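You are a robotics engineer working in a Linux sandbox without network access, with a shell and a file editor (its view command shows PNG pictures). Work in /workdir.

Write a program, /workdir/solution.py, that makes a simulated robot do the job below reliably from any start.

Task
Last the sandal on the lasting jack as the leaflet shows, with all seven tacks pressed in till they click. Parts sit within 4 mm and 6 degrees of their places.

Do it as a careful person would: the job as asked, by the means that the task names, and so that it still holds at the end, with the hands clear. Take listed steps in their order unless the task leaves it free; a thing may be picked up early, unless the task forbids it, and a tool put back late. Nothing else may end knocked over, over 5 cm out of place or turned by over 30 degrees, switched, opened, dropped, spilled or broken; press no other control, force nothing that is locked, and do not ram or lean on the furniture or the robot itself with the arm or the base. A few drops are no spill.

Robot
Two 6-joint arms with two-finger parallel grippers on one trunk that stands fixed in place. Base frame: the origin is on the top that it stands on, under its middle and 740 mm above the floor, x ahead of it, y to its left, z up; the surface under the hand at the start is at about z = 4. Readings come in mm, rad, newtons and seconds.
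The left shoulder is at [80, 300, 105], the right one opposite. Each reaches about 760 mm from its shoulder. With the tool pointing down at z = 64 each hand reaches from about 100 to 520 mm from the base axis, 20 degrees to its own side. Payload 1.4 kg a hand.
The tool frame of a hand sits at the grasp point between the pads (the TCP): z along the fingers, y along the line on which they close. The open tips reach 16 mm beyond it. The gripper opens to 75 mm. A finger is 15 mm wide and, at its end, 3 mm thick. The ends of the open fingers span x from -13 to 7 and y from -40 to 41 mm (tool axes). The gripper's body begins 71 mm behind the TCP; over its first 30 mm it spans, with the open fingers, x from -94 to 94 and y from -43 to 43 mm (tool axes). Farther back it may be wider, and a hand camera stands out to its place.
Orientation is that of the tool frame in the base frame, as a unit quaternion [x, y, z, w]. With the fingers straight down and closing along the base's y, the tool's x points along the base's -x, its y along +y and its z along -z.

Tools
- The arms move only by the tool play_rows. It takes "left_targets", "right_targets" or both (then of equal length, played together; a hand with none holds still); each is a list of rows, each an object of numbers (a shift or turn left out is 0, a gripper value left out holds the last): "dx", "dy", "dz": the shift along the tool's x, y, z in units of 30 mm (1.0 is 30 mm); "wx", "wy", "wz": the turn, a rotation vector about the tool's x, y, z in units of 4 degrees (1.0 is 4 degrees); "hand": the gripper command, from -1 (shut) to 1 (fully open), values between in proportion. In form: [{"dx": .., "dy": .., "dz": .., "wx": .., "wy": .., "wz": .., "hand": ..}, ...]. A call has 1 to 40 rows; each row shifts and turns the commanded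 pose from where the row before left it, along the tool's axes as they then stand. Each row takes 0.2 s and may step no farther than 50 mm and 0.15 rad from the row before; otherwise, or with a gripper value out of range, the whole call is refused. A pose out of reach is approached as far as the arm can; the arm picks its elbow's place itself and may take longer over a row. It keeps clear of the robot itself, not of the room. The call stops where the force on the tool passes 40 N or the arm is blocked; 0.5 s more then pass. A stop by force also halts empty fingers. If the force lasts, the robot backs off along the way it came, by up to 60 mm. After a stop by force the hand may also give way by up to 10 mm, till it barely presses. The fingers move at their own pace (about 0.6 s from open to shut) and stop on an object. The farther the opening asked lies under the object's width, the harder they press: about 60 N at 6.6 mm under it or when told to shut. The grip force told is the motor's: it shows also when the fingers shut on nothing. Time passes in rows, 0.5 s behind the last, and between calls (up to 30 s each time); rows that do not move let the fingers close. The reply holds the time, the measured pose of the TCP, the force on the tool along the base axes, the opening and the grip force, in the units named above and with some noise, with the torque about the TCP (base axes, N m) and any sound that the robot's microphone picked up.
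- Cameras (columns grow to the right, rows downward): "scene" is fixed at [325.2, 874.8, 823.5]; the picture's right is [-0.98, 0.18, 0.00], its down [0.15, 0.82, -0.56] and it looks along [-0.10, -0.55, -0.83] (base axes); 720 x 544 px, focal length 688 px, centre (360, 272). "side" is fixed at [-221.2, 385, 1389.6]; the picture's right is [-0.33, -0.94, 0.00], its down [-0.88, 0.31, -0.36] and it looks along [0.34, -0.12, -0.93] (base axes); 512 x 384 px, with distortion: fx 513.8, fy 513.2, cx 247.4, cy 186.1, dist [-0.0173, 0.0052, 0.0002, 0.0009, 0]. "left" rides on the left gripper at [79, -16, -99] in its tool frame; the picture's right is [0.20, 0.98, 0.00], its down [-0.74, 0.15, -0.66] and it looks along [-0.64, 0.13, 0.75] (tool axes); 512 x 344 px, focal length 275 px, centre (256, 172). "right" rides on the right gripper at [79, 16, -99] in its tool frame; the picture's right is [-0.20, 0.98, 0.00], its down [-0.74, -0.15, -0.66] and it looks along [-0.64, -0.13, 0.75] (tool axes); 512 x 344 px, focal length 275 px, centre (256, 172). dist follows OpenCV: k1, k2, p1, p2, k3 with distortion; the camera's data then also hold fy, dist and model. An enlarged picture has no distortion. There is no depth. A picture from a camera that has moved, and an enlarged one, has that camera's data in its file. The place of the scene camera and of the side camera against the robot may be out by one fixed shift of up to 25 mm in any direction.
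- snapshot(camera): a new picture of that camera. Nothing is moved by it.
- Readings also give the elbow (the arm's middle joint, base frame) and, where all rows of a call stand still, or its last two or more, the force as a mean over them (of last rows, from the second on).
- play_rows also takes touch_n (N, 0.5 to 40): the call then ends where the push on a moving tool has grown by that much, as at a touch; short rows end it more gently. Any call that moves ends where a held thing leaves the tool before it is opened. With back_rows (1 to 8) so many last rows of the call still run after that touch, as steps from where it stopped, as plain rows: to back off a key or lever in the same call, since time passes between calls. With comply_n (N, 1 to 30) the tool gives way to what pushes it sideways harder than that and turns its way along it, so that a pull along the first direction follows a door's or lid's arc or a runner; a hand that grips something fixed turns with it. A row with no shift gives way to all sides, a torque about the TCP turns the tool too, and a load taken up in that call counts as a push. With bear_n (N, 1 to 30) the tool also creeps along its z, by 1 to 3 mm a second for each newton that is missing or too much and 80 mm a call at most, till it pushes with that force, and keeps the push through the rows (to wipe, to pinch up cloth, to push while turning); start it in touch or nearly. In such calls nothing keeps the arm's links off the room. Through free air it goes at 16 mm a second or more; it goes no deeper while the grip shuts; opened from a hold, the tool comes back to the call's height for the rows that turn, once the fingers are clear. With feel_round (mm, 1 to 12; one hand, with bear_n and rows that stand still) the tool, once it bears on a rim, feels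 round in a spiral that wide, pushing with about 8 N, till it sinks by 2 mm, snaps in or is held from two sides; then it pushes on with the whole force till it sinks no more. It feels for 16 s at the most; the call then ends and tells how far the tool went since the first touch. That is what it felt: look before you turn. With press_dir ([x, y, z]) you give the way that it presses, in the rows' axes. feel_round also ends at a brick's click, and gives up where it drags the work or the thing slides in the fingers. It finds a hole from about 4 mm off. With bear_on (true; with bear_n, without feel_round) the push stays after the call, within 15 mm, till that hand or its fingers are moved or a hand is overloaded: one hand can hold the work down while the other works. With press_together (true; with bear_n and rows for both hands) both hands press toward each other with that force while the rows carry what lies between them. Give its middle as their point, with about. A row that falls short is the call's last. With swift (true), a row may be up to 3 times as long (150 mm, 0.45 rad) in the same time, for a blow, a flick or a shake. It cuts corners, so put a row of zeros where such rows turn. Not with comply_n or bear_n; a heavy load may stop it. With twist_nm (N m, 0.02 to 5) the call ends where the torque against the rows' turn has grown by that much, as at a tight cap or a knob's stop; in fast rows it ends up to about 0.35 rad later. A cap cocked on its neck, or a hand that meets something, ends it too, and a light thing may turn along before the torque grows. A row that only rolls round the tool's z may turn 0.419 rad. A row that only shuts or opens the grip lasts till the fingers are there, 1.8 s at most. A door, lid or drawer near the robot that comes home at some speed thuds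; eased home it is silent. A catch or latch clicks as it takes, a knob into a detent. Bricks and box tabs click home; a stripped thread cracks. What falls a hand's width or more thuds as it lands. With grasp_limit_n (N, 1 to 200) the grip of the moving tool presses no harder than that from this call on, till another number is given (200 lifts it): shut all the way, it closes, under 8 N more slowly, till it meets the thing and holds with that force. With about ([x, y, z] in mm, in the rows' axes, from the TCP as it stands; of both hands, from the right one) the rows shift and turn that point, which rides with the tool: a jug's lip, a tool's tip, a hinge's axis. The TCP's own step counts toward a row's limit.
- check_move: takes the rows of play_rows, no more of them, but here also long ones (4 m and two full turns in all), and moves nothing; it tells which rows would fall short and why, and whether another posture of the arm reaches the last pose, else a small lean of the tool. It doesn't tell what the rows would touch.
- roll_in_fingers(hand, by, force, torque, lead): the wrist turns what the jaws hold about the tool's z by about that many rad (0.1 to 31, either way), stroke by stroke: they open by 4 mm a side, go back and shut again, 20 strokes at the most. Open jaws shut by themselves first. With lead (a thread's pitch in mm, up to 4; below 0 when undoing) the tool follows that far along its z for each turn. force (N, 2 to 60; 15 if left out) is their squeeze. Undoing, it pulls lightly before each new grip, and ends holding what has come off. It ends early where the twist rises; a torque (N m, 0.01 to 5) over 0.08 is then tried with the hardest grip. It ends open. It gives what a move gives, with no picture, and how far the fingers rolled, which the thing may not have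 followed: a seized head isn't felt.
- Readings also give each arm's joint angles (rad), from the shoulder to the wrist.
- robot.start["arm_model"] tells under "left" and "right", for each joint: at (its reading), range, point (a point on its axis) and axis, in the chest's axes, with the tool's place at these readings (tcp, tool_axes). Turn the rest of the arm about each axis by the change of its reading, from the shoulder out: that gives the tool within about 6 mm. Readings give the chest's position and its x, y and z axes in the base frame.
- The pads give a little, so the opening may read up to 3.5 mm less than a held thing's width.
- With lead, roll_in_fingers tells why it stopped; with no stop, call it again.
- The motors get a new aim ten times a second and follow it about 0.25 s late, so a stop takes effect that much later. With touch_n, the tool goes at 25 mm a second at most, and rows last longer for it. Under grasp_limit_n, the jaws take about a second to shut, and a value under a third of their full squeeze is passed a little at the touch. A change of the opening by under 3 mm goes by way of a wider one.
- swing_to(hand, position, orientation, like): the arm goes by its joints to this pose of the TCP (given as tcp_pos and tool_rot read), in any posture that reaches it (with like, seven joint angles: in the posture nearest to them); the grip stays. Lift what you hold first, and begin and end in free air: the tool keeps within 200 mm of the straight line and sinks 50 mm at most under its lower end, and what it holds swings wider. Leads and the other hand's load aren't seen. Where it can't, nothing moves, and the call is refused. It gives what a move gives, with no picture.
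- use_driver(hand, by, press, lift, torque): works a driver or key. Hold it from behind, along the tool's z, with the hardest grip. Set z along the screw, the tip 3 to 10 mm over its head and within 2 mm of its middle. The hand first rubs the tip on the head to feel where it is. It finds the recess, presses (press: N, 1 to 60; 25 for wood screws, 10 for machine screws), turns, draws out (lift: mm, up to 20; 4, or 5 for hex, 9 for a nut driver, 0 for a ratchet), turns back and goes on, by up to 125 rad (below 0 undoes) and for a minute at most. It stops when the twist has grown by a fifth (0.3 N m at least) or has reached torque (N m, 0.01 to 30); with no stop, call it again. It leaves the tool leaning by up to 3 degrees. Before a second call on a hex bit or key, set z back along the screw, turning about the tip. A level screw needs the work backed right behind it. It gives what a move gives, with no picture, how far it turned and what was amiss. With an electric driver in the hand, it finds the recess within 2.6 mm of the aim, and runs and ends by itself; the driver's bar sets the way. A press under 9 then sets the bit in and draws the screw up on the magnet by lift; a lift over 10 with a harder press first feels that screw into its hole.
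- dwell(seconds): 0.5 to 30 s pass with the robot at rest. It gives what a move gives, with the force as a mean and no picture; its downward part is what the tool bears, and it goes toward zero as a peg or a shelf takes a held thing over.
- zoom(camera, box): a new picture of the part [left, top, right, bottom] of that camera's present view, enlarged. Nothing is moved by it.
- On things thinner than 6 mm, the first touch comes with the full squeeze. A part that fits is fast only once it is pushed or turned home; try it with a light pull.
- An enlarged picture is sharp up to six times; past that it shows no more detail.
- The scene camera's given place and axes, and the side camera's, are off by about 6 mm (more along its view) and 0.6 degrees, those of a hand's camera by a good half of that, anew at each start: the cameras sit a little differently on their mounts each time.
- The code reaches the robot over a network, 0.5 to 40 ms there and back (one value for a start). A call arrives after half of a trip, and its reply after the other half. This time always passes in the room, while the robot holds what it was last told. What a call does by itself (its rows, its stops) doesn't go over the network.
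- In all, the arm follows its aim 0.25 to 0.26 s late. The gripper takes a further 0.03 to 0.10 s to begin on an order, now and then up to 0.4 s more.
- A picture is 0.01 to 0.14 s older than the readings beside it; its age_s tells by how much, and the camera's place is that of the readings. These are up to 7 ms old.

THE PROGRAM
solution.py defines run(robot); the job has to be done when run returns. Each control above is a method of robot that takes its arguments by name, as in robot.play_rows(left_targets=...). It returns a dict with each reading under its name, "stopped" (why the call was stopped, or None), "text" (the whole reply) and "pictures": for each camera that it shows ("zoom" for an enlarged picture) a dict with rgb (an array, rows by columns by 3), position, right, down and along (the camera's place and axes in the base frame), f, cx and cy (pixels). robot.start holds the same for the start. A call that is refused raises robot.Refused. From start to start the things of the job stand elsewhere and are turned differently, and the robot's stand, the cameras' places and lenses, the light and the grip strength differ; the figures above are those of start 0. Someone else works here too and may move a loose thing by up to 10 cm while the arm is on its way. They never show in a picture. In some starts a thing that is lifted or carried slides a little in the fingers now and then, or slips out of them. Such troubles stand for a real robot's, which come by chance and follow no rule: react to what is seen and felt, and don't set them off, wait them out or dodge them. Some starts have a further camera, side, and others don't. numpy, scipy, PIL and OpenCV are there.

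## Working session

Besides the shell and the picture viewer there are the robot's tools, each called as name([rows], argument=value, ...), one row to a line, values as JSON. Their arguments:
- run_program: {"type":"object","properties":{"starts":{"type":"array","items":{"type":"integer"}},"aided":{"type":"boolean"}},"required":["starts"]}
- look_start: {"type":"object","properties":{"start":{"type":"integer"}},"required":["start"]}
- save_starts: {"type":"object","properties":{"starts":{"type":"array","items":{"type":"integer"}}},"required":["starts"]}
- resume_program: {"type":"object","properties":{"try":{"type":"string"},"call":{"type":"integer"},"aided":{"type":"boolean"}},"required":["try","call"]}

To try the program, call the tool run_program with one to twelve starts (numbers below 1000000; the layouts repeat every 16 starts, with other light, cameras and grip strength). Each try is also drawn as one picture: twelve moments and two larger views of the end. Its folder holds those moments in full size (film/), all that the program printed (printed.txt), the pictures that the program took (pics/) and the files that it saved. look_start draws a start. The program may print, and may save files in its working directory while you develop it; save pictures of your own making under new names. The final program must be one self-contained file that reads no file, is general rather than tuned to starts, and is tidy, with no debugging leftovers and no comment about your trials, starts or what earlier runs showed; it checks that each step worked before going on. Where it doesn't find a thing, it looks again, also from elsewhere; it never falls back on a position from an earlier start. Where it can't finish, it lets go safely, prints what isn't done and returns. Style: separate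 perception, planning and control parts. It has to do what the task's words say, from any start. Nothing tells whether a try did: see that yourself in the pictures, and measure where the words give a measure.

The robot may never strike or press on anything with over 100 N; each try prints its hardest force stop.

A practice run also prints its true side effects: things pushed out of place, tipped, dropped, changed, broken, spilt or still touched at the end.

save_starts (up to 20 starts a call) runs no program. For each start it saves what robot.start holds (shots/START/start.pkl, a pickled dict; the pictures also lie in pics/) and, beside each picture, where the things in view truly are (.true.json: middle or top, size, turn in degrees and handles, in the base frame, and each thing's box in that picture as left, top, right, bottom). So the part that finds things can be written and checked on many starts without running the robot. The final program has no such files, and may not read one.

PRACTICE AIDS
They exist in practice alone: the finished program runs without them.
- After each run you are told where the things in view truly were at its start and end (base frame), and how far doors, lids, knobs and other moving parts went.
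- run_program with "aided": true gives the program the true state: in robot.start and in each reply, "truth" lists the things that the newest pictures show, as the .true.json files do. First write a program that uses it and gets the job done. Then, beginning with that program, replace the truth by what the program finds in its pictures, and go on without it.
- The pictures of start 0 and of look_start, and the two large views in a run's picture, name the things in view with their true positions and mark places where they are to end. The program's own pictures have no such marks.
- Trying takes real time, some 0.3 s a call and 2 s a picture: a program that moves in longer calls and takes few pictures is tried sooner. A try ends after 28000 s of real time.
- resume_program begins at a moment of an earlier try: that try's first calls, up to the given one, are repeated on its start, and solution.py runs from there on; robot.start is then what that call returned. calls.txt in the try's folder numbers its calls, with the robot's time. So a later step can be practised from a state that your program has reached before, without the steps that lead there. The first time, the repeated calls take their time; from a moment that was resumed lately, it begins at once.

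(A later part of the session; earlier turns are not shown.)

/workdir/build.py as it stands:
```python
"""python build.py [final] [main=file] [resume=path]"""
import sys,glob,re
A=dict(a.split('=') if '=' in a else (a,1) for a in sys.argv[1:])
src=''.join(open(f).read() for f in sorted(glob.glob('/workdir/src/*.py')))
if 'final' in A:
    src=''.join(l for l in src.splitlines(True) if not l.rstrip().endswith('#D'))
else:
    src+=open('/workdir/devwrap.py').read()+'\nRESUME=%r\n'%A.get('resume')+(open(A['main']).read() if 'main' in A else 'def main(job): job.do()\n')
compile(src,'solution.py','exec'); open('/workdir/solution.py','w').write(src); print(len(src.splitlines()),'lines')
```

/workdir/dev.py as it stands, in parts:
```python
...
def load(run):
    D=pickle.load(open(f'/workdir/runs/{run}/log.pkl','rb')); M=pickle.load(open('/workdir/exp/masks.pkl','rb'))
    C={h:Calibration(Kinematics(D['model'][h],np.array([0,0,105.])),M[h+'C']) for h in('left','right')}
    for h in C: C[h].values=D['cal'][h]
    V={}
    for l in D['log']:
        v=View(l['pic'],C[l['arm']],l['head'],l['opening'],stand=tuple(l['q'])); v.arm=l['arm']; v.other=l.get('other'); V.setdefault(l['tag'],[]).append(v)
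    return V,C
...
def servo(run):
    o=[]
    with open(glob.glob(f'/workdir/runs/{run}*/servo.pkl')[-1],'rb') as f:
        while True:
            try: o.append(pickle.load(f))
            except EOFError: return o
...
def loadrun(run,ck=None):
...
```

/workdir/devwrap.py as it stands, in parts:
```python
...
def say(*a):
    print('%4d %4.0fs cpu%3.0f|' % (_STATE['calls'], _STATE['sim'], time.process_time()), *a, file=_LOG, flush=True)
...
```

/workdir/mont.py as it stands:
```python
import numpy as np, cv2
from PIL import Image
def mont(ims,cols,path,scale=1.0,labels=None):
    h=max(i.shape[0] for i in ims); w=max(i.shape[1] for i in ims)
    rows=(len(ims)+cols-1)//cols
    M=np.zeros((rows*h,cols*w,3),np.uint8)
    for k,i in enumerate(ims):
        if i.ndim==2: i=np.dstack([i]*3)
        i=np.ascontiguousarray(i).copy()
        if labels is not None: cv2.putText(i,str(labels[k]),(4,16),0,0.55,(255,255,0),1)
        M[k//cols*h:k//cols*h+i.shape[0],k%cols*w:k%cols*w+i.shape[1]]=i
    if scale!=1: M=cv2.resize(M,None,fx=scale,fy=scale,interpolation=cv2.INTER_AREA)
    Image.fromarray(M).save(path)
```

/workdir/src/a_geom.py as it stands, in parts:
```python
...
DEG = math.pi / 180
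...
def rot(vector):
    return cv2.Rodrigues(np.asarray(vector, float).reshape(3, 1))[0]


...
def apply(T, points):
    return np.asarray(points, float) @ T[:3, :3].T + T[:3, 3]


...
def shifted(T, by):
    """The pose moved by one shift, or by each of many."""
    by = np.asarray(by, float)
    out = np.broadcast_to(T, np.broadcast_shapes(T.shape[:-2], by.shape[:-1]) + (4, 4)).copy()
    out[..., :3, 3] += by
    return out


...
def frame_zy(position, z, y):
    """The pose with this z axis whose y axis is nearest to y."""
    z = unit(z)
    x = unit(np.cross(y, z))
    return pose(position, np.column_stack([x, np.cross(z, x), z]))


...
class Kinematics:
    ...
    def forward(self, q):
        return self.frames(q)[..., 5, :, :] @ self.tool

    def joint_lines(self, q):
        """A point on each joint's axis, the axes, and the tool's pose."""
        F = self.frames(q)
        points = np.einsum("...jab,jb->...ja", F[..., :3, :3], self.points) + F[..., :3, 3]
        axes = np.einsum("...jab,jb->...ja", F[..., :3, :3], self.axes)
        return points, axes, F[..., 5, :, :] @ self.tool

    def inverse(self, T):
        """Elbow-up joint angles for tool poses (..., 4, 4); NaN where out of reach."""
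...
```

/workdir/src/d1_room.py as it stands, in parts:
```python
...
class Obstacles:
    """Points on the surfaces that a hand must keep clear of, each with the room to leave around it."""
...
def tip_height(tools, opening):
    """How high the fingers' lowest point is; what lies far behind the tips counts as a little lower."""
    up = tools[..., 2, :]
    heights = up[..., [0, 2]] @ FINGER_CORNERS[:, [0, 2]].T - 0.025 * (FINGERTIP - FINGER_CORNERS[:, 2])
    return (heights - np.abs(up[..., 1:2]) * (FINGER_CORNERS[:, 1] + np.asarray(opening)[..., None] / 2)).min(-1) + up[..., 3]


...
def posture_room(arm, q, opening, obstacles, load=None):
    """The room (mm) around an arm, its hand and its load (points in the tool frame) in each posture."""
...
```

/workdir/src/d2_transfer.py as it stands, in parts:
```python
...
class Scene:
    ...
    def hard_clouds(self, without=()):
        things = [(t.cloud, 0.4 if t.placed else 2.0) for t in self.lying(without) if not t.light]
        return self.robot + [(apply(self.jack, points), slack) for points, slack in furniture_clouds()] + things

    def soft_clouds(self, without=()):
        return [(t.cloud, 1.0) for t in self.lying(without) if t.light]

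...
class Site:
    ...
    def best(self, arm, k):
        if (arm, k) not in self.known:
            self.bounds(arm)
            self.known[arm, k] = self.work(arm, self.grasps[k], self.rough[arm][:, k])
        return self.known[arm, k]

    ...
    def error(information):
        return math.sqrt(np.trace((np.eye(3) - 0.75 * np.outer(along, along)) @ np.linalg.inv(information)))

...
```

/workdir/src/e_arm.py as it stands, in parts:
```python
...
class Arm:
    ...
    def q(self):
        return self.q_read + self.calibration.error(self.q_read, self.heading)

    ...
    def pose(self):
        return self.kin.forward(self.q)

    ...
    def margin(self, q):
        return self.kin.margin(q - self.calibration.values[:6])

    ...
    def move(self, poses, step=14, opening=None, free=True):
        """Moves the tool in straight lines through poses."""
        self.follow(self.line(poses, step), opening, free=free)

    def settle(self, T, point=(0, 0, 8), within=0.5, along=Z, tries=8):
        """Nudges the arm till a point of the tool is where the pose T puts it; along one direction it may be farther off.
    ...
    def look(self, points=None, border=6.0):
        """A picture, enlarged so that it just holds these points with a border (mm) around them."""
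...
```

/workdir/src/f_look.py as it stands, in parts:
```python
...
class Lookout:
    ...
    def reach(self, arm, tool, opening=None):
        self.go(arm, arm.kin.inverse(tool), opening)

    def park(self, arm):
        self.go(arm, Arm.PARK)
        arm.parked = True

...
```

```bash
cd /workdir; cat src/d1_room.py; cat lg; X=zzz ./lg 028_start2 45 | cut -c1-200
```

```text
# ======================================================================
# Planning: the room around the arms, and routes through it
# ======================================================================

AMPLE = 20.0        # more room than this is not told apart
LEAST_MARGIN = 0.06


def hand_balls(side):
    """Balls (x, y, z, radius) that fill the hand behind its fingers; the camera is on this side of the tool's y."""
    slab = [(x, y, -80, 21) for x in (-76, -44, -12) for y in (-28, 0, 28)]
    camera = [(85, 16 * side, -105, 20), (58, 12 * side, -114, 10), (36, 8 * side, -121, 10), (12, 4 * side, -128, 10)]
    motor = [(-76, 0, -104, 22), (-44, 0, -122, 38), (-44, 0, -160, 40)]
    return np.array(slab + camera + motor, float)


FINGER_BALLS = np.array([(-5, 0, -4, 24), (-14, 0, -45, 40), (-62, 0, -56, 40)], float)
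LINK_SHARES = np.array([        # of the shoulder, the elbow, the forearm's end, the wrist's motor and the wrist
    [0.85, 0.15, 0, 0, 0], [0.7, 0.3, 0, 0, 0], [0.55, 0.45, 0, 0, 0], [0.4, 0.6, 0, 0, 0], [0.2, 0.8, 0, 0, 0],
    [0, 1, 0, 0, 0], [0, 0.8, 0.2, 0, 0], [0, 0.6, 0.4, 0, 0], [0, 0.4, 0.6, 0, 0], [0, 0.2, 0.8, 0, 0],
    [0, 0, 1, 0, 0], [0, 0, 0, 1.25, -0.25]])
LINK_RADII = np.array([42, 42, 42, 44, 50, 56, 60, 54, 46, 42, 44, 42], float)


class Obstacles:
    """Points on the surfaces that a hand must keep clear of, each with the room to leave around it."""

    def __init__(self, clouds, floor=0.0):
        clouds = list(clouds) + [(np.full((1, 3), 1e4), 0)]
        self.points = np.concatenate([points for points, _ in clouds]).astype(np.float32)
        self.slack = np.concatenate([np.full(len(points), slack) for points, slack in clouds] + [[0.0]])
        self.most_slack = max(slack for _, slack in clouds)
        self.tree, self.floor = cKDTree(self.points, balanced_tree=False, compact_nodes=False), floor

    def ball_room(self, centres, radii):
        distance, index = self.tree.query(centres, distance_upper_bound=np.max(radii) + AMPLE + self.most_slack, eps=0.03)
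        return np.minimum(np.minimum(distance - self.slack[index], centres[..., 2] - self.floor) - radii, AMPLE)

    def finger_room(self, tool, opening):
        points = (self.points - tool[:3, 3].astype(np.float32)) @ tool[:3, :3].astype(np.float32)
        x, off, z = points[:, 0], np.abs(points[:, 1]) - opening / 2, points[:, 2]
        near = np.flatnonzero((np.abs(z + 30) < 68) & (np.abs(off - 14) < 38) & (np.abs(x + 40) < 72))
        if not len(near):
            return AMPLE
        x, off, z = x[near], off[near], z[near]
        rear, front, inner, outer = (np.interp(-z, -FINGER_SECTIONS[:, 0], FINGER_SECTIONS[:, k]) for k in (1, 2, 3, 5))
        beyond = np.maximum.reduce([z - FINGERTIP, -76 - z, 0.76 * (rear - x), x - front, inner - off, off - outer])
        return min((beyond - self.slack[near] - 0.025 * np.maximum(FINGERTIP - z, 0)).min(), AMPLE)

    def hand_room(self, tools, opening, balls):
        """The room (mm) around a hand at each of these tool poses."""
        room = np.minimum(self.ball_room(carried(tools, balls[:, :3]), balls[:, 3] + 3).min(1),
                          tip_height(tools, opening) - self.floor)
        near = self.ball_room(carried(tools, FINGER_BALLS[:, :3]), FINGER_BALLS[:, 3] + opening / 2).min(1) < 14
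        for n in np.flatnonzero(near):
            room[n] = min(room[n], self.finger_room(tools[n], opening))
        return room


def tip_height(tools, opening):
    """How high the fingers' lowest point is; what lies far behind the tips counts as a little lower."""
    up = tools[..., 2, :]
    heights = up[..., [0, 2]] @ FINGER_CORNERS[:, [0, 2]].T - 0.025 * (FINGERTIP - FINGER_CORNERS[:, 2])
    return (heights - np.abs(up[..., 1:2]) * (FINGER_CORNERS[:, 1] + np.asarray(opening)[..., None] / 2)).min(-1) + up[..., 3]


def link_balls(arm, q):
    joints, _, tools = arm.kin.joint_lines(q)
    wrist = carried(tools, arm.kin.wrist_in_tool[None])
    return LINK_SHARES @ np.concatenate([joints[..., 1:5, :], wrist], -2), tools, wrist[..., 0, :]


def posture_room(arm, q, opening, obstacles, load=None):
    """The room (mm) around an arm, its hand and its load (points in the tool frame) in each posture."""
    links, tools, wrist = link_balls(arm, q)
    outer = np.r_[arm.balls[:13], FINGER_BALLS + [0, 0, 0, opening / 4]]
    rooms = [obstacles.hand_room(tools, opening, arm.balls),
             obstacles.ball_room(links[:, 3:], LINK_RADII[3:] + 6).min(1),
             np.linalg.norm((wrist - arm.kin.base)[:, :2], axis=1) - 60]
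    if load is not None:
        rooms.append(obstacles.ball_room(carried(tools, load), 2.0).min(1))
        outer = np.r_[outer, np.c_[load[::6], np.full(len(load[::6]), 12)]]
    apart = np.linalg.norm(carried(tools, outer[:, :3])[:, :, None] - links[:, None, :11], axis=3)
    rooms.append((apart - outer[:, 3:] - LINK_RADII[:11]).min((1, 2)) + 6)
    return np.min(rooms, 0)


@functools.lru_cache(16)
def finger_cloud(opening):
    return fingers(opening).surface(4)


def ball_cloud(centres, radii):
    index = np.arange(70) + 0.5
    height, angle = 1 - index / 35, index * 2.39996
    sphere = np.c_[np.sqrt(1 - height ** 2)[:, None] * np.c_[np.cos(angle), np.sin(angle)], height]
    return (centres[:, None] + radii[:, None, None] * sphere).reshape(-1, 3)


def hand_clouds(arm, tool, opening):
    return [(apply(tool, finger_cloud(2 * round(opening / 2))), 3.0),
            (ball_cloud(apply(tool, arm.balls[:, :3]), arm.balls[:, 3]), 7.0)]


def arm_clouds(arm, q, opening):
    links, tool, _ = link_balls(arm, q)
    return hand_clouds(arm, tool, opening) + [(ball_cloud(links, LINK_RADII), 12.0)]


@functools.lru_cache(1)
def furniture_clouds():
    return [(JACK.surface(3.5), 1.5), (STAND.surface(5), 2.5), (joined([box(*rack) for rack in RACKS]).surface(6), 3.5),
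            (LEAFLET.surface(18), 9.0), (joined([box(*block) for block in NEIGHBOURS]).surface(28), 14.0)]


def robot_shape(arms):
    """The arms' feet and the trunk."""
    feet = [box([x - 38, x + 38], [y - 102, y + 102], [0, 4]) + turned(x, y, [(0, 42), (130, 42)])
            for x, y, _ in (arm.kin.base for arm in arms)]
    return joined(feet + [turned(0, 0, [(0, 54), (90, 54), (120, 26)] + [(z, 26) for z in range(200, 760, 110)])])


def joint_span(a, b):
    """About how far (mm) the hand travels between two postures."""
    return np.linalg.norm((a - b) * [450, 420, 380, 240, 220, 130], axis=-1)


def plan_route(arm, goal, opening, obstacles, load=None):
    """Postures that lead to the goal in straight joint moves, or None."""
    rng, start = np.random.default_rng(arm.stand), arm.q

    def room(q):
        return posture_room(arm, q, opening, obstacles, load)

    ends = room(np.array([start, goal]))

    def clear(q):
        need = np.minimum(ends[0] + 0.08 * joint_span(q, start), ends[1] + 0.08 * joint_span(q, goal))
        return room(q) >= np.minimum(need, 13) - 1.5

    @functools.lru_cache(None)
    def passable(i, j):
        q = np.linspace(nodes[i], nodes[j], int(joint_span(nodes[i], nodes[j]) / 13) + 3)[1:-1]
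        return all(clear(part).all() for part in (q[::4], np.delete(q, slice(None, None, 4), 0)) if len(part))

    nodes = np.array([start, goal])
    if passable(0, 1):
        return [goal]
    tools = arm.kin.forward(nodes)
    backed = [shifted(T, way * by) for T in tools for way in (Z, -T[:3, 2]) for by in (25, 60, 120, 200)]
    fresh = np.r_[arm.kin.inverse(np.array(backed)), [[q[0], -0.05, 1.3, 0.95, 1.57, q[5]] for q in nodes]]
    for count, spread in ((30, 0.25), (60, 0.5), (120, 0.8)):
        between = start + rng.uniform(0, 1, (count, 1)) * (goal - start) + rng.normal(0, spread, (count, 6))
        fresh = np.r_[fresh, between + [0, -0.2, -0.1, 0, 0, 0]]
        fresh = fresh[arm.margin(fresh) > LEAST_MARGIN]
        nodes, fresh = np.r_[nodes, fresh[clear(fresh)] if len(fresh) else fresh], fresh[:0]
        costs = joint_span(nodes[:, None], nodes) + 80
        for _ in range(2 * count):
            before = dijkstra(costs, indices=0, return_predecessors=True)[1]
            if before[1] < 0:
                break
            path = [1]
            while path[0] != 0:
                path.insert(0, before[path[0]])
            blocked = next((edge for edge in zip(path, path[1:]) if not passable(*sorted(edge))), None)
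            if blocked is None:
                return list(nodes[path[1:]])
            costs[blocked], costs[blocked[::-1]] = 0, 0
    return None
#!/bin/bash
d=$(ls -d /workdir/runs/$1 2>/dev/null || ls -d /workdir/runs/${1:-[0-9]}* | tail -1); echo $d
cat $d/log.txt | sed 's/ cpu *[0-9]*|/|/; s/  */ /g; s/\[ /[/g; s/ \]/]/g; s/\.0\([] ,]\)/\1/g; s/\.\([] ]\)/\1/g' | cut -c1-${W:-200} | grep -v "^ File\|^ [a-z~^]\|${X:-settle\|found \|blind\|touch }" | tail -n ${2:-50}
/workdir/runs/028_start2
 200 0s| tack costs [np.float64(1.0), None, None, np.float64(1.0), np.float64(1.2), None, None]
 200 0s| PICK tack left width 11.9 open 35.9 cost 0.31 [0.09 -0.6 -0.79]
 203 331s| refit tack 0.91 1 [-2.3 0.2 -1.7] [-1.7 -2.3 0.6] [-0.6 -0.1 0.4]
 205 332s| refit tack 0.87 2 [0.2 0 -0.4] [-0.4 0.2 -0] [0 -0.3 0.7]
 206 334s| settle [0.2 -0 -4.8 0.1 -0.1 0.1]
 207 335s| settle [-0.1 -0 -4.2 0 -0 0]
 208 336s| settle [-1.3 -0.1 -4.7 0.2 0.3 -0.1]
 209 337s| settle [-1.4 -0.5 -4.7 0.2 0.4 -0.2]
 211 339s| shut tack 10.6 56.3 for 11.9 [2.1 -5.9 -2.9] [1.3 0.2 2.2]
 213 341s| in hand tack 0.86 0.79 [-1.6 1.4 0.9] [0.2 -0.8 6.1]
 213 341s| LAY tack [111.32 118.51 5.93]
 217 357s| touch 5.5 3.6 [0 2 9]
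 221 360s| refit tack 0.87 1 [-2.7 1.2 0.6] [0.6 0.3 2.9] [0.4 -0.1 -0]
 221 360s| PICK tack left width 11.9 open 35.9 cost 0.31 [0.58 -0.21 -0.79]
 223 361s| refit tack 0.91 0.84 [0.8 -0.1 -1.1] [-1.1 0.2 -0.8] [0.5 -0.2 -0.1]
 225 362s| refit tack 0.63 1.64 [0 -0.5 -1.2] [-1.2 -0.4 -0.2] [0.2 0.5 -0.1]
 227 365s| TEXT ['stops so far: 1', "stopped in row 4 (left hand): the arm was blocked (arm near the robot's body); the commanded pose is now the measured one"]
 227 365s| Traceback (most recent call last):
<run_path>.Trouble: the left arm was stopped: stopped in row 4 (left hand): the arm was blocked (arm near the robot's body); the commanded pose is now the measured one

 227 365s| CHECKPOINT end
 227 365s| real 137.05026865005493
```

```bash
cd /workdir; cat dev.py | head -80; ls runs/028_start2 runs/028_start2/o; ./ov 028_start2 '*refit' '*inhand'; python - <<'E'
from dev import *
import pickle
S=pickle.load(open('runs/027_start2/ck/0200.pkl','rb'))
for n,d in S['things']: print(n, d['pose'][:3,3].round(1), d['pose'][:3,2].round(2), d['placed'])
print(S['jack'][:3,3])
E
```

```text
import pickle,sys,time,os
import numpy as np
from mont import mont
import glob
_src=''.join(open(f).read() for f in sorted(glob.glob('/workdir/src/*.py'))); open('/tmp/all_%d.py'%os.getuid(),'w').write(_src); exec(compile(_src,'/tmp/all_%d.py'%os.getuid(),'exec'))
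np.set_printoptions(suppress=True,precision=2,linewidth=170)
def load(run):
    D=pickle.load(open(f'/workdir/runs/{run}/log.pkl','rb')); M=pickle.load(open('/workdir/exp/masks.pkl','rb'))
    C={h:Calibration(Kinematics(D['model'][h],np.array([0,0,105.])),M[h+'C']) for h in('left','right')}
    for h in C: C[h].values=D['cal'][h]
    V={}
    for l in D['log']:
        v=View(l['pic'],C[l['arm']],l['head'],l['opening'],stand=tuple(l['q'])); v.arm=l['arm']; v.other=l.get('other'); V.setdefault(l['tag'],[]).append(v)
    return V,C
def ortho(v,T,xr,yr,sc=4,step=10,gamma=0.7):
    """plane z=0 of frame T; x to the right, y up"""
    xs=np.arange(xr[0],xr[1],1/sc); ys=np.arange(yr[1],yr[0],-1/sc)
    G=np.stack(list(np.meshgrid(xs,ys))+[np.zeros((len(ys),len(xs)))],-1)
    p=v.project(apply(T,G)).astype(np.float32)
    im=cv2.remap(v.rgb,p[...,0],p[...,1],cv2.INTER_CUBIC); im=(255*(im/255.)**gamma).astype(np.uint8)
    o=im.copy()
    for x in range(int(np.ceil(xr[0]/step))*step,int(xr[1])+1,step):
        u=int(round((x-xr[0])*sc)); cv2.line(o,(u,0),(u,len(ys)),(255,255,0) if x==0 else (255,255,255),1)
        if x%(2*step)==0: cv2.putText(im,str(x),(u+1,len(ys)-3),0,0.35,(255,255,0),1); cv2.putText(o,str(x),(u+1,len(ys)-3),0,0.35,(255,255,0),1)
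    for y in range(int(np.ceil(yr[0]/step))*step,int(yr[1])+1,step):
        u=int(round((yr[1]-y)*sc)); cv2.line(o,(0,u),(len(xs),u),(255,255,0) if y==0 else (255,255,255),1)
        if y%(2*step)==0: cv2.putText(im,str(y),(1,u-2),0,0.35,(255,255,0),1); cv2.putText(o,str(y),(1,u-2),0,0.35,(255,255,0),1)
    return cv2.addWeighted(im,0.7,o,0.3,0)
def plane(o,x,y): return pose(o,np.column_stack([x,y,np.cross(x,y)]))

def overlay(v,items,up=1,gamma=0.8,crop=None):
    im=(255*(v.rgb/255.)**gamma).astype(np.uint8)
    if up!=1: im=cv2.resize(im,None,fx=up,fy=up,interpolation=cv2.INTER_CUBIC)
    cols=[(255,0,255),(0,255,255),(255,255,0),(255,128,0),(0,0,255),(255,255,255)]; P=[]
    for k,(m,T) in enumerate(items):
        o=Outline(m,T,v,spacing=4/up)
        for p in np.round((o.pixels+0.5)*up-0.5).astype(int): im[p[1],p[0]]=cols[k%6]; im[min(p[1]+1,len(im)-1),p[0]]=cols[k%6]; P.append(p)
    return im
def tri(views,pix):
    return nearest_point(np.array([v.pose[:3,3] for v in views]),np.array([v.rays(p) for v,p in zip(views,pix)]))
def shapefit(build,P,scenes,levels=(4,3,2,1.3,0.9,0.6,0.45),psig=3.0,sig=None,posesig=(5,5,5,.1,.1,.1),keep=None,slip=(0.5,0.1),reg=None,verbose=True,spacing=4,minpx=2.0):
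    """scenes: list of [T, views, (builder override)]; P dict of params (arrays ok). returns P, poses, slips"""
    keys=list(P); shp={k:np.shape(P[k]) for k in keys}
    x=np.concatenate([np.ravel(P[k]).astype(float) for k in keys]); x0=x.copy()
    ps=np.concatenate([np.full(np.size(P[k]),1.0)*np.ravel((sig or {}).get(k,psig)) for k in keys])
    def un(x):
        o={};i=0
        for k in keys:
            n=int(np.prod(shp[k])); o[k]=x[i:i+n].reshape(shp[k]) if shp[k] else x[i]; i+=n
        return o
    Ts=[s[0].copy() for s in scenes]; T0=[t.copy() for t in Ts]
    VV=[(si,v) for si,s in enumerate(scenes) for v in s[1]]
    st=list(dict.fromkeys((si,v.stand) for si,v in VV)); slips=np.zeros((len(st),6))
    n=len(x); N=n+6*len(Ts)+6*len(st)
    for level in levels:
        found=[]; xs=x.copy(); memo={}
        for si,v in VV:
            ar=getattr(v,'args',())
            if ar not in memo: m0=build(un(x),*ar); memo[ar]=m0,np.array([(build(un(x+0.01*np.eye(n)[i]),*ar).points-m0.points)/0.01 for i in range(n)])
            m0,D=memo[ar]
            k=st.index((si,v.stand)); T=Ts[si]@twist(slips[k])
            o=Outline(m0,T,v,scenes[si][2] if len(scenes[si])>2 else (),spacing=spacing)
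            if keep:
                kk=keep(o,v)
                for a in('ends','share','rim','pixels','normals','depth','points'): setattr(o,a,getattr(o,a)[kk])
            if len(o.points)<5: continue
            px=max(level*v.f/np.median(o.depth),minpx)
            found.append((si,v,k,o,px,D[:,o.ends[:,0]]*(1-o.share)+D[:,o.ends[:,1]]*o.share)+o.profiles(v,px*1.3))
        for narrow in (.55,.45,.38,.32):
            H=np.zeros((N,N)); g=np.zeros(N); good=cnt=0; ms=[]
            for si,v,k,o,px,Dp,where,strength in found:
                tc=inv(v.pose)@Ts[si]@twist(slips[k]); pts=o.points+np.einsum('i,ipk->pk',x-xs,Dp); c=apply(tc,pts); flat=c[:,:2]/c[:,2:]
                moved=((v.f*flat+v.centre-o.pixels)*o.normals).sum(1)
                miss,w,best=pull_to_edges(where,strength,moved,narrow*px)
                push=v.f/c[:,2:]*np.c_[o.normals,-(o.normals*flat).sum(1)]@tc[:3,:3]
                J=np.zeros((len(c),N)); J[:,:n]=np.einsum('pk,ipk->pi',push,Dp); J6=np.c_[push,np.cross(pts,push)]
                J[:,n+6*si:n+6*si+6]=J6; j=n+6*len(Ts)+6*k; J[:,j:j+6]=J6
                ms+=list((miss*c[:,2]/v.f)[w>0.6]); w=w/(narrow*px*1.5)**2; H+=(J.T*w)@J; g+=(J.T*w)@miss; good+=np.minimum(best*2,1).sum(); cnt+=len(c)
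            pw=np.r_[1/ps**2,np.tile(1/np.array(posesig)**2,len(Ts)),np.tile(1/np.array([slip[0]+.3]*3+[slip[1]*DEG]*3)**2,len(st))]
            pr=np.r_[x-x0,np.concatenate([np.r_[(inv(a)@b)[:3,3],rotvec(inv(a)@b)] for a,b in zip(T0,Ts)]),slips.ravel()]
runs/028_start2:
calls.txt
ck
film
film.png
log.txt
o
pics
printed.txt
servo.pkl
solution.py
views.pkl

runs/028_start2/o:
0203_refit.jpg
0205_refit.jpg
0213_inhand.jpg
0221_refit.jpg
0223_refit.jpg
0225_refit.jpg
['0203_refit', '0205_refit', '0221_refit', '0223_refit', '0225_refit', '0213_inhand']
last [283.1  78.1 135.2] [-0.   -0.01  1.  ] True
insole [283.1  78.1 137.6] [-0.   -0.01  1.  ] True
heel piece [143.9  16.2  29.1] [ 0.02 -0.05  1.  ] False
toe band [ 125.8 -106.8   32.3] [0.1  0.2  0.97] False
vamp strap [280.2 -61.6 138.4] [-0.   -0.01  1.  ] True
shank [281.   -7.9 138.5] [-0.   -0.01  1.  ] True
tack [346.4 -94.9   1.9] [ 0.29 -0.96  0.01] False
tack [ 210.2 -104.4    4.6] [ 0.43 -0.9   0.01] False
tack [194.  102.9   5. ] [ 1.   -0.02 -0.01] False
tack [340.1 308.9   6.5] [-0.14  0.99  0.01] False
tack [188.9 298.9   8. ] [-0.23  0.97  0.  ] False
tack [520.  -39.    3.5] [0.89 0.45 0.01] False
tack [512.3 157.7   5.1] [-0.95  0.31 -0.02] False
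[280.33  26.54   0.  ]
```

View /tmp/a.png

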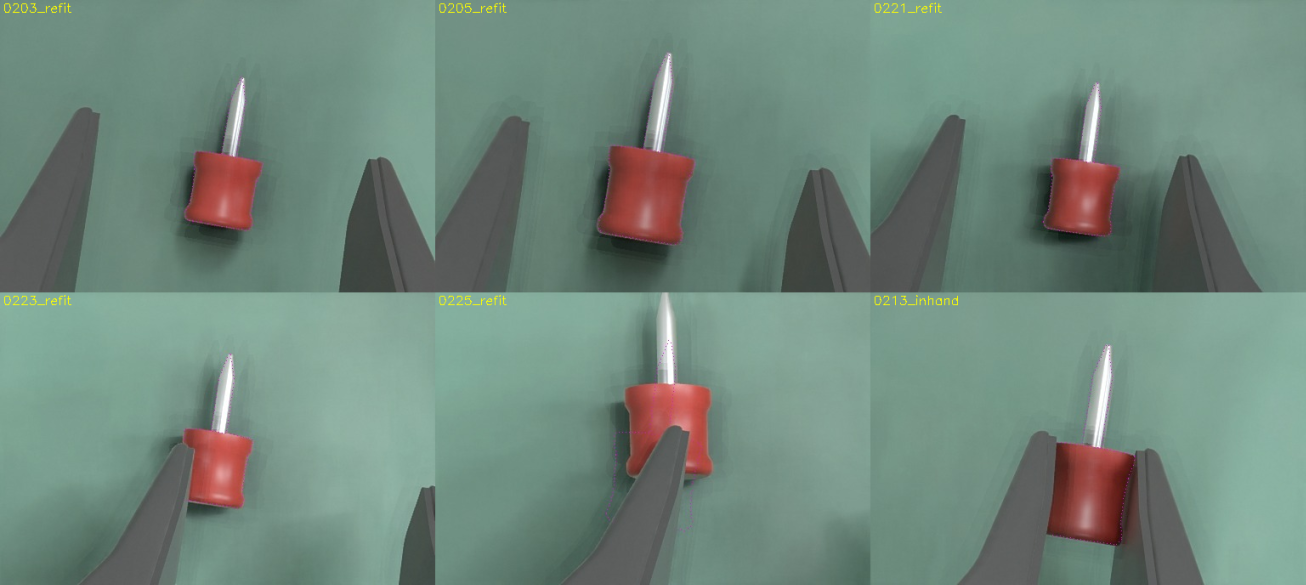

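```bash
cd /workdir; sed -n 80,200p dev.py | grep -n "def \|class " ; sed -n 1,200p src/b1_parts.py | grep -n "FINGER\|def tack_shape\|def spun_like\|def squeezed" ; grep -n "def spun_like" -A12 src/*.py | cut -d- -f3-; grep -n "def squeezed" -A12 src/*.py | cut -d- -f3-; grep -n "^FINGER" -A4 src/b1_parts.py; python - <<'E'
from dev import *
import pickle
f=open('runs/028_start2/servo.pkl','rb'); L=[]
try:
    while True: L.append(pickle.load(f))
except EOFError: pass
job=loadrun('027_start2','0200')
job=job[0] if isinstance(job,tuple) else job
a=job.arms[0]
for d in L[:9]:
    T=a.kin.forward(d['after']); Tt=a.kin.forward(d['target']); Tc=a.kin.forward(d['commands'][-1])
    qa=d['after']+a.calibration.error(d['after'],np.zeros(6)); TT=a.kin.forward(qa)
    print(d['call'],d['arm'],'read',T[:3,3].round(1),'tgt',Tt[:3,3].round(1),'cmd',Tc[:3,3].round(1),'true',TT[:3,3].round(1),'tip',tip_height(TT,36).round(1),TT[2,:3].round(2),(1000*(d['commands'][-1]-d['after'])).round())
E
```

```text
15:def perview(m,T,vs,tries=(([0,0,0],1.5),([0,0,0],3),([0,0,0],6)),sigma=(4,4,4,.02,.02,.02)):
21:def showP(P): print('; '.join(f'{k}={np.round(P[k],2).tolist()}' for k in P))
22:def gam(v): return (255*(v.rgb/255.)**0.75).astype(np.uint8)
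24:def say(*a): print(*a)
25:def keep_view(*a): pass
26:def draw(*a): pass
27:def keep_servo(*a): pass
28:def servo(run):
34:def checkpoint(*a): pass
35:def dpose(A, B):
38:class Fake:
39:    class Refused(Exception): pass
40:    def __init__(s,n):
44:    def play_rows(s,**kw):
55:    def snapshot(s,camera):
58:    def zoom(s,camera,box): return dict(pictures={'zoom':s.snapshot(camera)['pictures'][camera]})
59:def loadrun(run,ck=None):
62:    class R: start={}
64:    w=open('/workdir/devwrap.py').read(); exec(w[w.index('def restore'):w.index('def run(')],g)
75:def sheet(ims,cols,path='/tmp/a.png',sc=1):
89:def tack_shape():
115:FINGER_SECTIONS = np.array([    # z, the rear and front x, the inner y, the outer y at the rear and at the front
120:FINGER_CORNERS = np.array([(x, y, z) for z, rear, front, inner, _, outer in FINGER_SECTIONS
122:FINGERTIP, OPEN = 14.1, 75.0
130:                for z, rear, front, inner, at_rear, at_front in FINGER_SECTIONS]).moved(pose(Y * opening / 2))
src/c3_search.py:224:def spun_like(T, other):
    """A round part's pose, turned about its own axis till it is nearest to the other pose."""
    x = T[:3, :3].T @ other[:3, 0]
    return T @ pose(rotation=rot(Z * math.atan2(x[1], x[0])))


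def squeezed(in_hand, planned):
    """Where shutting fingers leave a part: as planned, but for where it was in the plane of the pads."""
    change = in_hand @ inv(planned)
    return twist(np.r_[change[:3, 3] * [1, 0, 1], rotvec(change) * [0, 1, 0]]) @ planned


def find_jack(views):
src/c3_search.py:230:def squeezed(in_hand, planned):
    """Where shutting fingers leave a part: as planned, but for where it was in the plane of the pads."""
    change = in_hand @ inv(planned)
    return twist(np.r_[change[:3, 3] * [1, 0, 1], rotvec(change) * [0, 1, 0]]) @ planned


def find_jack(views):
    """The jack's fit, refined on all of the furniture around it."""
    block = Block(pose(), [60, -520, 8], [560, 520, 8], 4.0)
    places = blobs(JACK_PART, views, (), block, 3)
    best = max((Search(JACK_PART, place + 35 * Z, views).best() for place in places), key=lambda fit: fit.merit, default=Fit(pose()))
    loose = (20, 20, 20, 0.1, 0.1, 0.1)
    best.pose = fit_shape(BENCH, fit_shape(JACK, best.pose, views, 3, loose).pose, views, 3, loose, samples=600).pose
115:FINGER_SECTIONS = np.array([    # z, the rear and front x, the inner y, the outer y at the rear and at the front
116-    [14.1, -1.9, 5.0, 0, 0.5, 0.5], [12.65, -5.6, 6.8, 0, 1.1, 2.3], [5.05, -12.2, 7.2, 0, 2.0, 3.4],
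117-    [-2.0, -17.9, 7.3, 0, 3.6, 4.55], [-12.45, -25.9, 7.5, 0, 5.7, 6.15], [-22, -34.0, 7.7, 0.5, 9.3, 9.6],
118-    [-37, -46.8, 8.0, 1.3, 16.2, 15.5], [-47, -59.3, 8.0, 2.0, 20.6, 19.7], [-54, -84, 8.0, 2.5, 24.0, 23.7],
119-    [-63, -86, 8.0, 2.5, 27.0, 27.0], [-76, -86, 8.0, 2.5, 28.0, 28.0]])
120:FINGER_CORNERS = np.array([(x, y, z) for z, rear, front, inner, _, outer in FINGER_SECTIONS
121-                           for x in (rear, front) for y in (inner, outer)])
122:FINGERTIP, OPEN = 14.1, 75.0
123-
124-
125-@functools.lru_cache(64)
126-def fingers(opening, swell=0.0):
201 right read [410.7 482.5 236.5] tgt [413.  484.3 236.2] cmd [412.1 485.5 238.1] true [419.4 477.8 239. ] tip 224.5 [-0.65  0.02 -0.76] [ -7.   6. -10.  -2.  -6.  -8.]
202 left read [333.4 325.   62.6] tgt [331.8 324.   62.4] cmd [332.6 325.4  61.2] true [339.9 323.5  60.2] tip 46.5 [ 0.61 -0.01 -0.79] [-1.  3.  1.  1.  5.  2.]
204 left read [329.1 324.6  31.5] tgt [329.5 324.4  31.8] cmd [328.6 324.8  30.4] true [335.6 323.3  29. ] tip 15.4 [ 0.61  0.   -0.79] [ 1.  6. -4.  4.  6. -4.]
206 left read [329.4 324.6  20.2] tgt [329.6 324.5  15.4] cmd [329.5 324.4  14.5] true [336.  323.3  17.6] tip 4.0 [ 0.62  0.   -0.79] [  1.  11.  10. -25.   1.   3.]
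207 left read [329.8 323.4  19.6] tgt [329.7 323.4  15.4] cmd [329.4 322.3   9.1] true [336.4 322.   17. ] tip 3.5 [ 0.61  0.   -0.79] [  5.  19.  19. -44.   5.   4.]
208 left read [330.8 324.7  19.9] tgt [329.6 324.5  15.4] cmd [329.5 324.3   5.5] true [337.3 323.3  17.4] tip 3.7 [ 0.62 -0.01 -0.78] [  4.  28.  21. -52.  14.  10.]
209 left read [331.  323.9  19.9] tgt [329.7 323.4  15.4] cmd [328.4 322.4   0.9] true [337.5 322.5  17.4] tip 3.7 [ 0.62 -0.01 -0.78] [ 12.  38.  22. -58.  28.  14.]
210 left read [330.8 324.   19.4] tgt [329.7 323.4  15.4] cmd [327.  321.9  -3.6] true [337.3 322.6  16.9] tip 3.3 [ 0.62 -0.01 -0.79] [ 15.  47.  26. -67.  35.  16.]
212 left read [336.8 326.9  44.7] tgt [335.7 324.5  63.8] cmd [337.3 327.5  47.2] true [343.4 325.3  42.2] tip 28.3 [ 0.6  -0.02 -0.8 ] [  2. -11.  -4.   4.   7.   2.]
```

View /workdir/runs/028_start2/film.png

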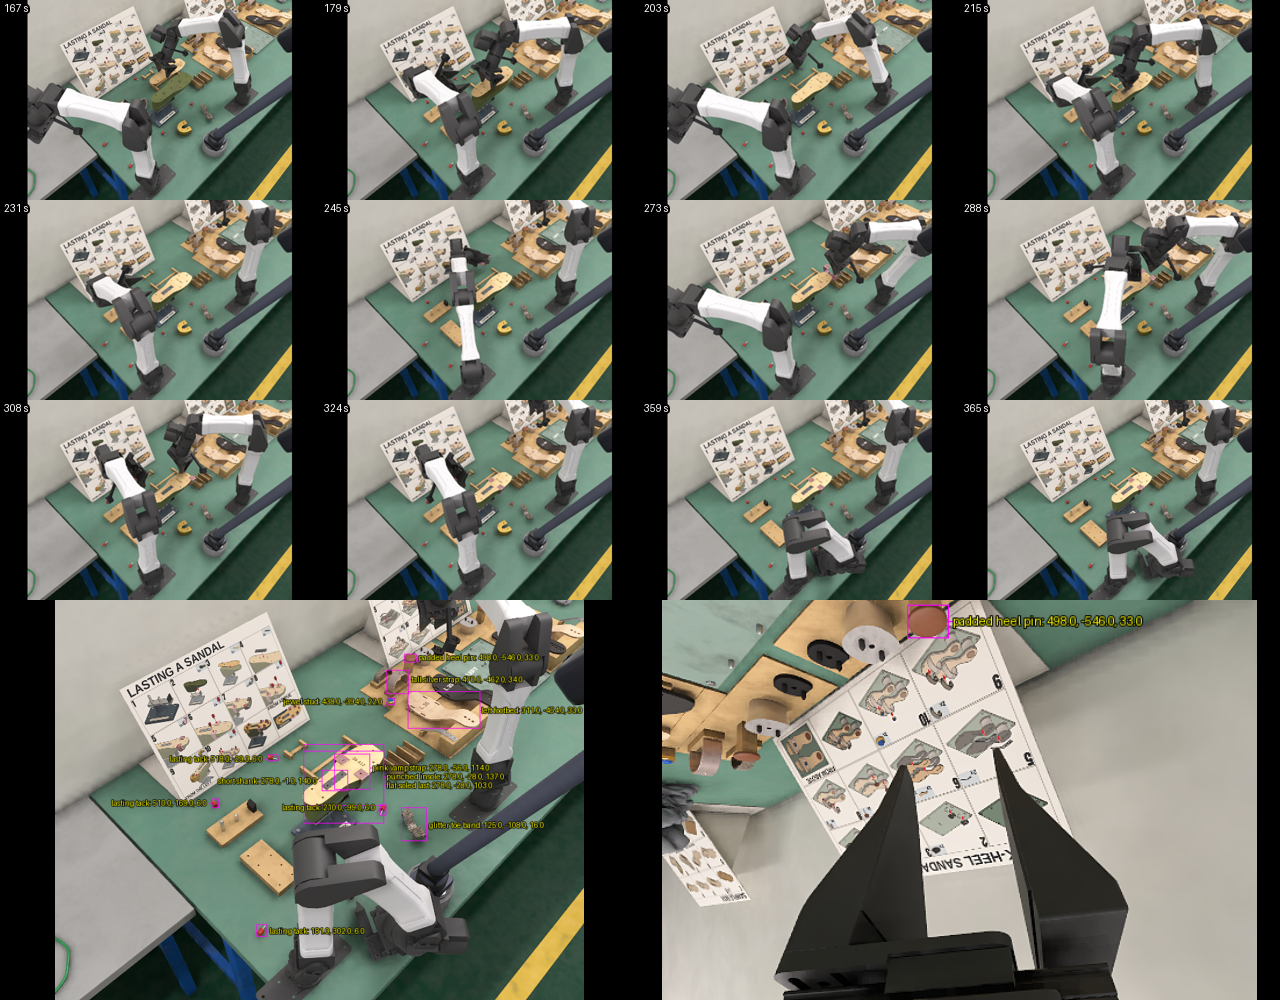

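```bash
cd /workdir; sed -n 84,138p src/b1_parts.py; ls runs/028_start2/film; python - <<'E'
from dev import *
import pickle
f=open('runs/028_start2/servo.pkl','rb'); L=[]
try:
    while True: L.append(pickle.load(f))
except EOFError: pass
job=loadrun('027_start2','0200')
job=job[0] if isinstance(job,tuple) else job
a=job.arms[0]
from scipy.optimize import least_squares
for d in L[3:8]:
    qa=d['after']+a.calibration.error(d['after'],np.zeros(6))
    P,A,T=a.kin.joint_lines(qa); tau=(d['commands'][-1]-d['after']-d['bias'])*a.STIFFNESS
    w=np.linalg.solve(np.c_[np.cross(A,(T[:3,3]-P))/1000,A],tau)
    F,M=w[:3],w[3:]
    p=np.cross(F,M)/(F@F)*1000; p=p-F*(p[2]+18)/F[2]
    print(F.round(1),M.round(2),'contact rel tcp',p.round(),'tool',(T[:3,:3].T@p).round())
E
```

```text
    holes = [(0, -16), (0, 16)]
    body = loft(np.stack([np.c_[line, np.full(len(line), z)] for line, z in corners], 1))
    return body + hole_rims(holes, 0, 2.45) + hole_rims(holes, -SHEET, 2.45, -Z)


def tack_shape():
    head = turned(0, 0, [(0, 5.95), (0.85, 6.05), (3, 5.6), (6, 5.4), (9, 5.5), (11.1, 6.05), (12, 5.4)])
    return head + turned(0, 0, [(-TACK_PIN, 0.15), (-9.7, 1.4), (0, 1.4)], 8)


def posts(x, y, z):
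    """The two posts and the toe rest that carry the last, standing on the level z."""
    pair = [turned(x + dx, y, [(z, 4.6), (z + top - 2.6, 4.6), (z + top, 3)], 12) for dx, top in ((-19.5, 36), (19.5, 21.8))]
    return joined(pair + [box([x + 60.8, x + 71], [y - 10.7, y + 10.7], [z, z + 26.4])])


JACK = joined([box([-64.3, 64.3], [-49.8, 39.1], [0, 8.2]), box([-36.3, 72.2], [-13.6, 13.6], [52.4, 60.2]),
               turned(0, 0, [(8.2, 27), (16, 17.3), (52.4, 14.2)]), posts(0, 0, 60.2),
               drawn([(-45, -47.7, 8.5), (45.5, -47.7, 8.5), (45.5, -31.1, 8.5), (-45, -31.1, 8.5)])])
STAND = box([-204, -80], [115, 175], [0, 14]) + posts(-155.8, 145.3, 14)
RACKS = [([-196, -130], [-65, 65], [0, 18]),                                            # tack block
         ([91, 99], [205, 234], [0, 14]), ([99, 145], [215, 224], [0, 14]), ([145, 153], [205, 234], [0, 14]),
         ([234, 270.5], [-34, 34], [0, 36]), ([300.5, 333], [-34, 34], [0, 28]),         # strap racks
         ([81, 90], [108, 168], [0, 14]), ([90, 270], [130, 146], [0, 14])]              # insole rack
BENCH = joined([JACK, STAND] + [box(*rack) for rack in RACKS])
NEIGHBOURS = [([380, 800], [-85, 460], [40, 70]), ([430, 800], [280, 300], [0, 300]),    # the next job's kit, the wall
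              ([-700, 700], [470, 480], [0, 600])]
LEAFLET = box([-154, 267], [0, 200], [-20, 312]).moved(pose([0, 275, 0], rot(X * -30.8 * DEG)))
NEXT_TABLES = joined([box([-480, -333], [y, y + 150], [-1, 0]) for y in range(-330, 400, 150)] + [box([380, 460], [-85, 400], [0, 40])])
WORK_AREA = np.array([[-400, -290], [385, 330]])

FINGER_SECTIONS = np.array([    # z, the rear and front x, the inner y, the outer y at the rear and at the front
    [14.1, -1.9, 5.0, 0, 0.5, 0.5], [12.65, -5.6, 6.8, 0, 1.1, 2.3], [5.05, -12.2, 7.2, 0, 2.0, 3.4],
    [-2.0, -17.9, 7.3, 0, 3.6, 4.55], [-12.45, -25.9, 7.5, 0, 5.7, 6.15], [-22, -34.0, 7.7, 0.5, 9.3, 9.6],
    [-37, -46.8, 8.0, 1.3, 16.2, 15.5], [-47, -59.3, 8.0, 2.0, 20.6, 19.7], [-54, -84, 8.0, 2.5, 24.0, 23.7],
    [-63, -86, 8.0, 2.5, 27.0, 27.0], [-76, -86, 8.0, 2.5, 28.0, 28.0]])
FINGER_CORNERS = np.array([(x, y, z) for z, rear, front, inner, _, outer in FINGER_SECTIONS
                           for x in (rear, front) for y in (inner, outer)])
FINGERTIP, OPEN = 14.1, 75.0


@functools.lru_cache(64)
def fingers(opening, swell=0.0):
    """Both fingers in the tool frame, if wanted a little larger than life."""
    one = loft([[(rear - swell, inner, z + swell), (front + swell, inner, z + swell),
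                 (front + swell, at_front + swell, z + swell), (rear - swell, at_rear + swell, z + swell)]
                for z, rear, front, inner, at_rear, at_front in FINGER_SECTIONS]).moved(pose(Y * opening / 2))
    return one + one.moved(MIRROR)


@functools.lru_cache(64)
def hand_shape(opening, whole):
    """What of a hand hides things from its own camera, or all of it."""
    front = [fingers(opening, 0.6), box([-94, 12], [-50, 50], [-100, -60])]
    return joined(front + whole * [turned(-44, 0, [(-200, 38), (-100, 38)], 8), box([68, 102], [-32, 32], [-122, -88])])
00_167s.png
01_179s.png
02_203s.png
03_215s.png
04_231s.png
05_245s.png
06_273s.png
07_288s.png
08_308s.png
09_324s.png
10_359s.png
11_365s.png
[-3.6 -3.2 -5.3] [-0.03 -0.86  0.94] contact rel tcp [-200.   23.  -18.] tool [-50. 195. -16.]
[-2.4 -3.2 -6.7] [-0.27 -0.64  0.67] contact rel tcp [-117.   42.  -18.] tool [-56. 111. -21.]
[-0.5 -1.4 -5.9] [-0.45 -0.19  0.25] contact rel tcp [-41.  75. -18.] tool [-73.  30. -36.]
[ 1.1 -2.2 -5.8] [-0.32  0.08  0.01] contact rel tcp [ 12.  46. -18.] tool [-46. -18. -13.]
[ 0.2 -3.3 -6.1] [-0.21 -0.12  0.21] contact rel tcp [-29.  24. -18.] tool [-33.  26.  -3.]
```

View /workdir/shots/2/pics/000_side.png

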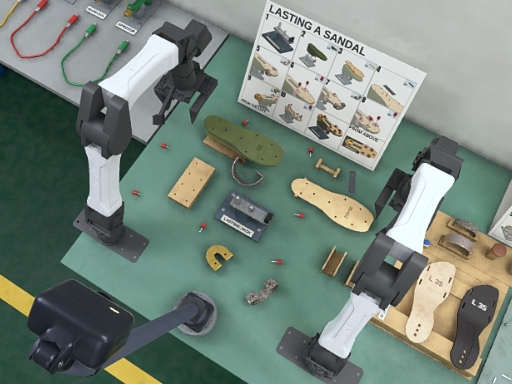

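```bash
cd /workdir; cat > exp/m5.py <<'E'
def main(job):
    arm=job.arms[1]
    job.park(job.arms[0])
    spot=np.array([400.,-130,0])
    for tilt in (0,25,38,45,52,-25,-38,-48):
        # tool z leans toward +x (outward) for tilt>0
        z=np.array([math.sin(tilt*DEG),0,-math.cos(tilt*DEG)])
        for flip in (1,):
            T=frame_zy(spot,z,Y*flip)
            if tilt<0: T=T@pose(rotation=rot(Z*0))
            yaw=pose(spot,rot(Z*(0.5 if tilt>=0 else 1.7)))@pose(-spot)
            T=yaw@T
            T=shifted(T,-Z*tip_height(T,36))
            try:
                job.reach(arm,shifted(T,30*Z),36)
                arm.move([shifted(T,8*Z)],8); arm.settle(shifted(T,8*Z),within=0.8,tries=3)
                out=[]
                for h in (5,2,-1,-4,-7):
                    arm.move([shifted(T,h*Z)],4,free=False)
                    out.append(round(float(tip_height(arm.pose,36)),1))
                say('tilt',tilt,T[2,:3].round(2),out,arm.force,(1000*(arm.kin.inverse(arm.command)-arm.q_read-arm.bias)).round())
                arm.look(spot[None],40)
                arm.move([shifted(T,40*Z)],10)
            except Trouble as e: say(tilt,e)
E
python build.py main=exp/m5.py resume=/workdir/runs/022_start2/ck/0045.pkl
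```

```text
2843 lines
```

resume_program(try="022_start2", call=45)

```text
start 2: the program ran to its end; ended at 225 s after 73 calls; force stops 0; side effects: none; picture: runs/029_start2/film.png
truly, at the start (base frame, mm): flat-soled last middle [423.0, 127.0, 56.0], turned -90.0 degrees; punched insole middle [413.0, -143.0, 15.0], turned -90.0 degrees; short shank middle [499.0, -163.0, 1.0], turned -156.0 degrees; pink vamp strap middle [367.0, 88.0, 17.0], turned 22.0 degrees; glitter toe band middle [125.0, -108.0, 16.0], turned 66.0 degrees; gold heel piece middle [145.0, 32.0, 14.0], turned -105.0 degrees; lasting tack middle [346.0, -87.0, 6.0], turned 18.0 degrees; lasting tack middle [210.0, -99.0, 6.0], turned 26.0 degrees; lasting tack middle [181.0, 302.0, 6.0], turned -167.0 degrees; lasting tack middle [510.0, 169.0, 6.0], turned -107.0 degrees; lasting tack middle [518.0, -29.0, 6.0], turned 117.0 degrees; lasting tack middle [189.0, 106.0, 6.0], turned 90.0 degrees; lasting tack middle [332.0, 315.0, 6.0], turned -172.0 degrees; jewel stud middle [438.0, -394.0, 22.0], turned 0.0 degrees; bent shank middle [258.0, -372.0, 35.0], turned 0.0 degrees; tall silver strap middle [470.0, -462.0, 34.0], turned 0.0 degrees
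truly, at the end (base frame, mm): flat-soled last middle [423.0, 127.0, 56.0], turned -90.0 degrees; punched insole middle [386.0, -164.0, 14.0], turned -79.0 degrees; short shank middle [499.0, -163.0, 1.0], turned -156.0 degrees; pink vamp strap middle [367.0, 88.0, 17.0], turned 22.0 degrees; glitter toe band middle [125.0, -108.0, 16.0], turned 66.0 degrees; gold heel piece middle [145.0, 32.0, 14.0], turned -105.0 degrees; lasting tack middle [343.0, -95.0, 6.0], turned 20.0 degrees; lasting tack middle [210.0, -99.0, 6.0], turned 26.0 degrees; lasting tack middle [181.0, 302.0, 6.0], turned -167.0 degrees; lasting tack middle [510.0, 169.0, 6.0], turned -107.0 degrees; lasting tack middle [518.0, -29.0, 6.0], turned 117.0 degrees; lasting tack middle [189.0, 106.0, 6.0], turned 90.0 degrees; lasting tack middle [332.0, 315.0, 6.0], turned -172.0 degrees; lasting leaflet middle [649.0, 14.0, 133.0], turned -90.0 degrees; jewel stud middle [438.0, -394.0, 22.0], turned 0.0 degrees; green hose plug middle [538.0, 610.0, 8.0], turned -90.0 degrees
```

```bash
cd /workdir; ./lg "" 20
```

```text
/workdir/runs/cat: /workdir/runs//log.txt: No such file or directory
```

```bash
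cd /workdir; sed -i 's|^d=.*|d=$(ls -d /workdir/runs/${1:-[0-9]}* \| tail -1); echo $d|' lg; cat > exp/m5.py <<'E'
def main(job):
    arm=job.arms[0]
    job.park(job.arms[1])
    obs=Obstacles(job.scene.hard_clouds()+job.scene.soft_clouds(),-100)
    spot=np.array([290.,275,0])
    for tilt in (0,25,32,38,45,52,-25,-38,-48):
        z=np.array([math.sin(tilt*DEG),0,-math.cos(tilt*DEG)]); best=None
        for yaw in range(0,360,10):
            T=pose(spot,rot(Z*yaw*DEG))@frame_zy(0*Z,z,Y)
            T=shifted(T,-Z*tip_height(T,36)); q=arm.kin.inverse(T)
            if not arm.margin(q)>0.1: continue
            room=posture_room(arm,q[None],36,obs)[0]
            w=apply(T,[-60,0,-80])
            sc=min(room,12)+5*min(arm.margin(q),0.4)-0.1*max(w[1]-300,0)
            if best is None or sc>best[0]: best=sc,T,room,yaw
        if best is None or best[2]<3: say('skip',tilt,best and best[2]); continue
        T=best[1]
        try:
            job.reach(arm,shifted(T,30*Z),36)
            arm.move([shifted(T,10*Z)],8); arm.settle(shifted(T,10*Z),within=0.8,tries=3)
            out=[]
            for h in (6,3,0,-3,-6):
                arm.move([shifted(T,h*Z)],4,free=False)
                out.append(round(float(tip_height(arm.pose,36)),1))
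            say('tilt',tilt,best[3],T[2,:3].round(2),out,arm.force,(1000*(arm.kin.inverse(arm.command)-arm.q_read-arm.bias)).round())
            arm.look(spot[None],40)
            arm.move([shifted(T,40*Z)],10)
        except Trouble as e: say(tilt,e)
E
python build.py main=exp/m5.py resume=/workdir/runs/022_start2/ck/0045.pkl
```

```text
2847 lines
```

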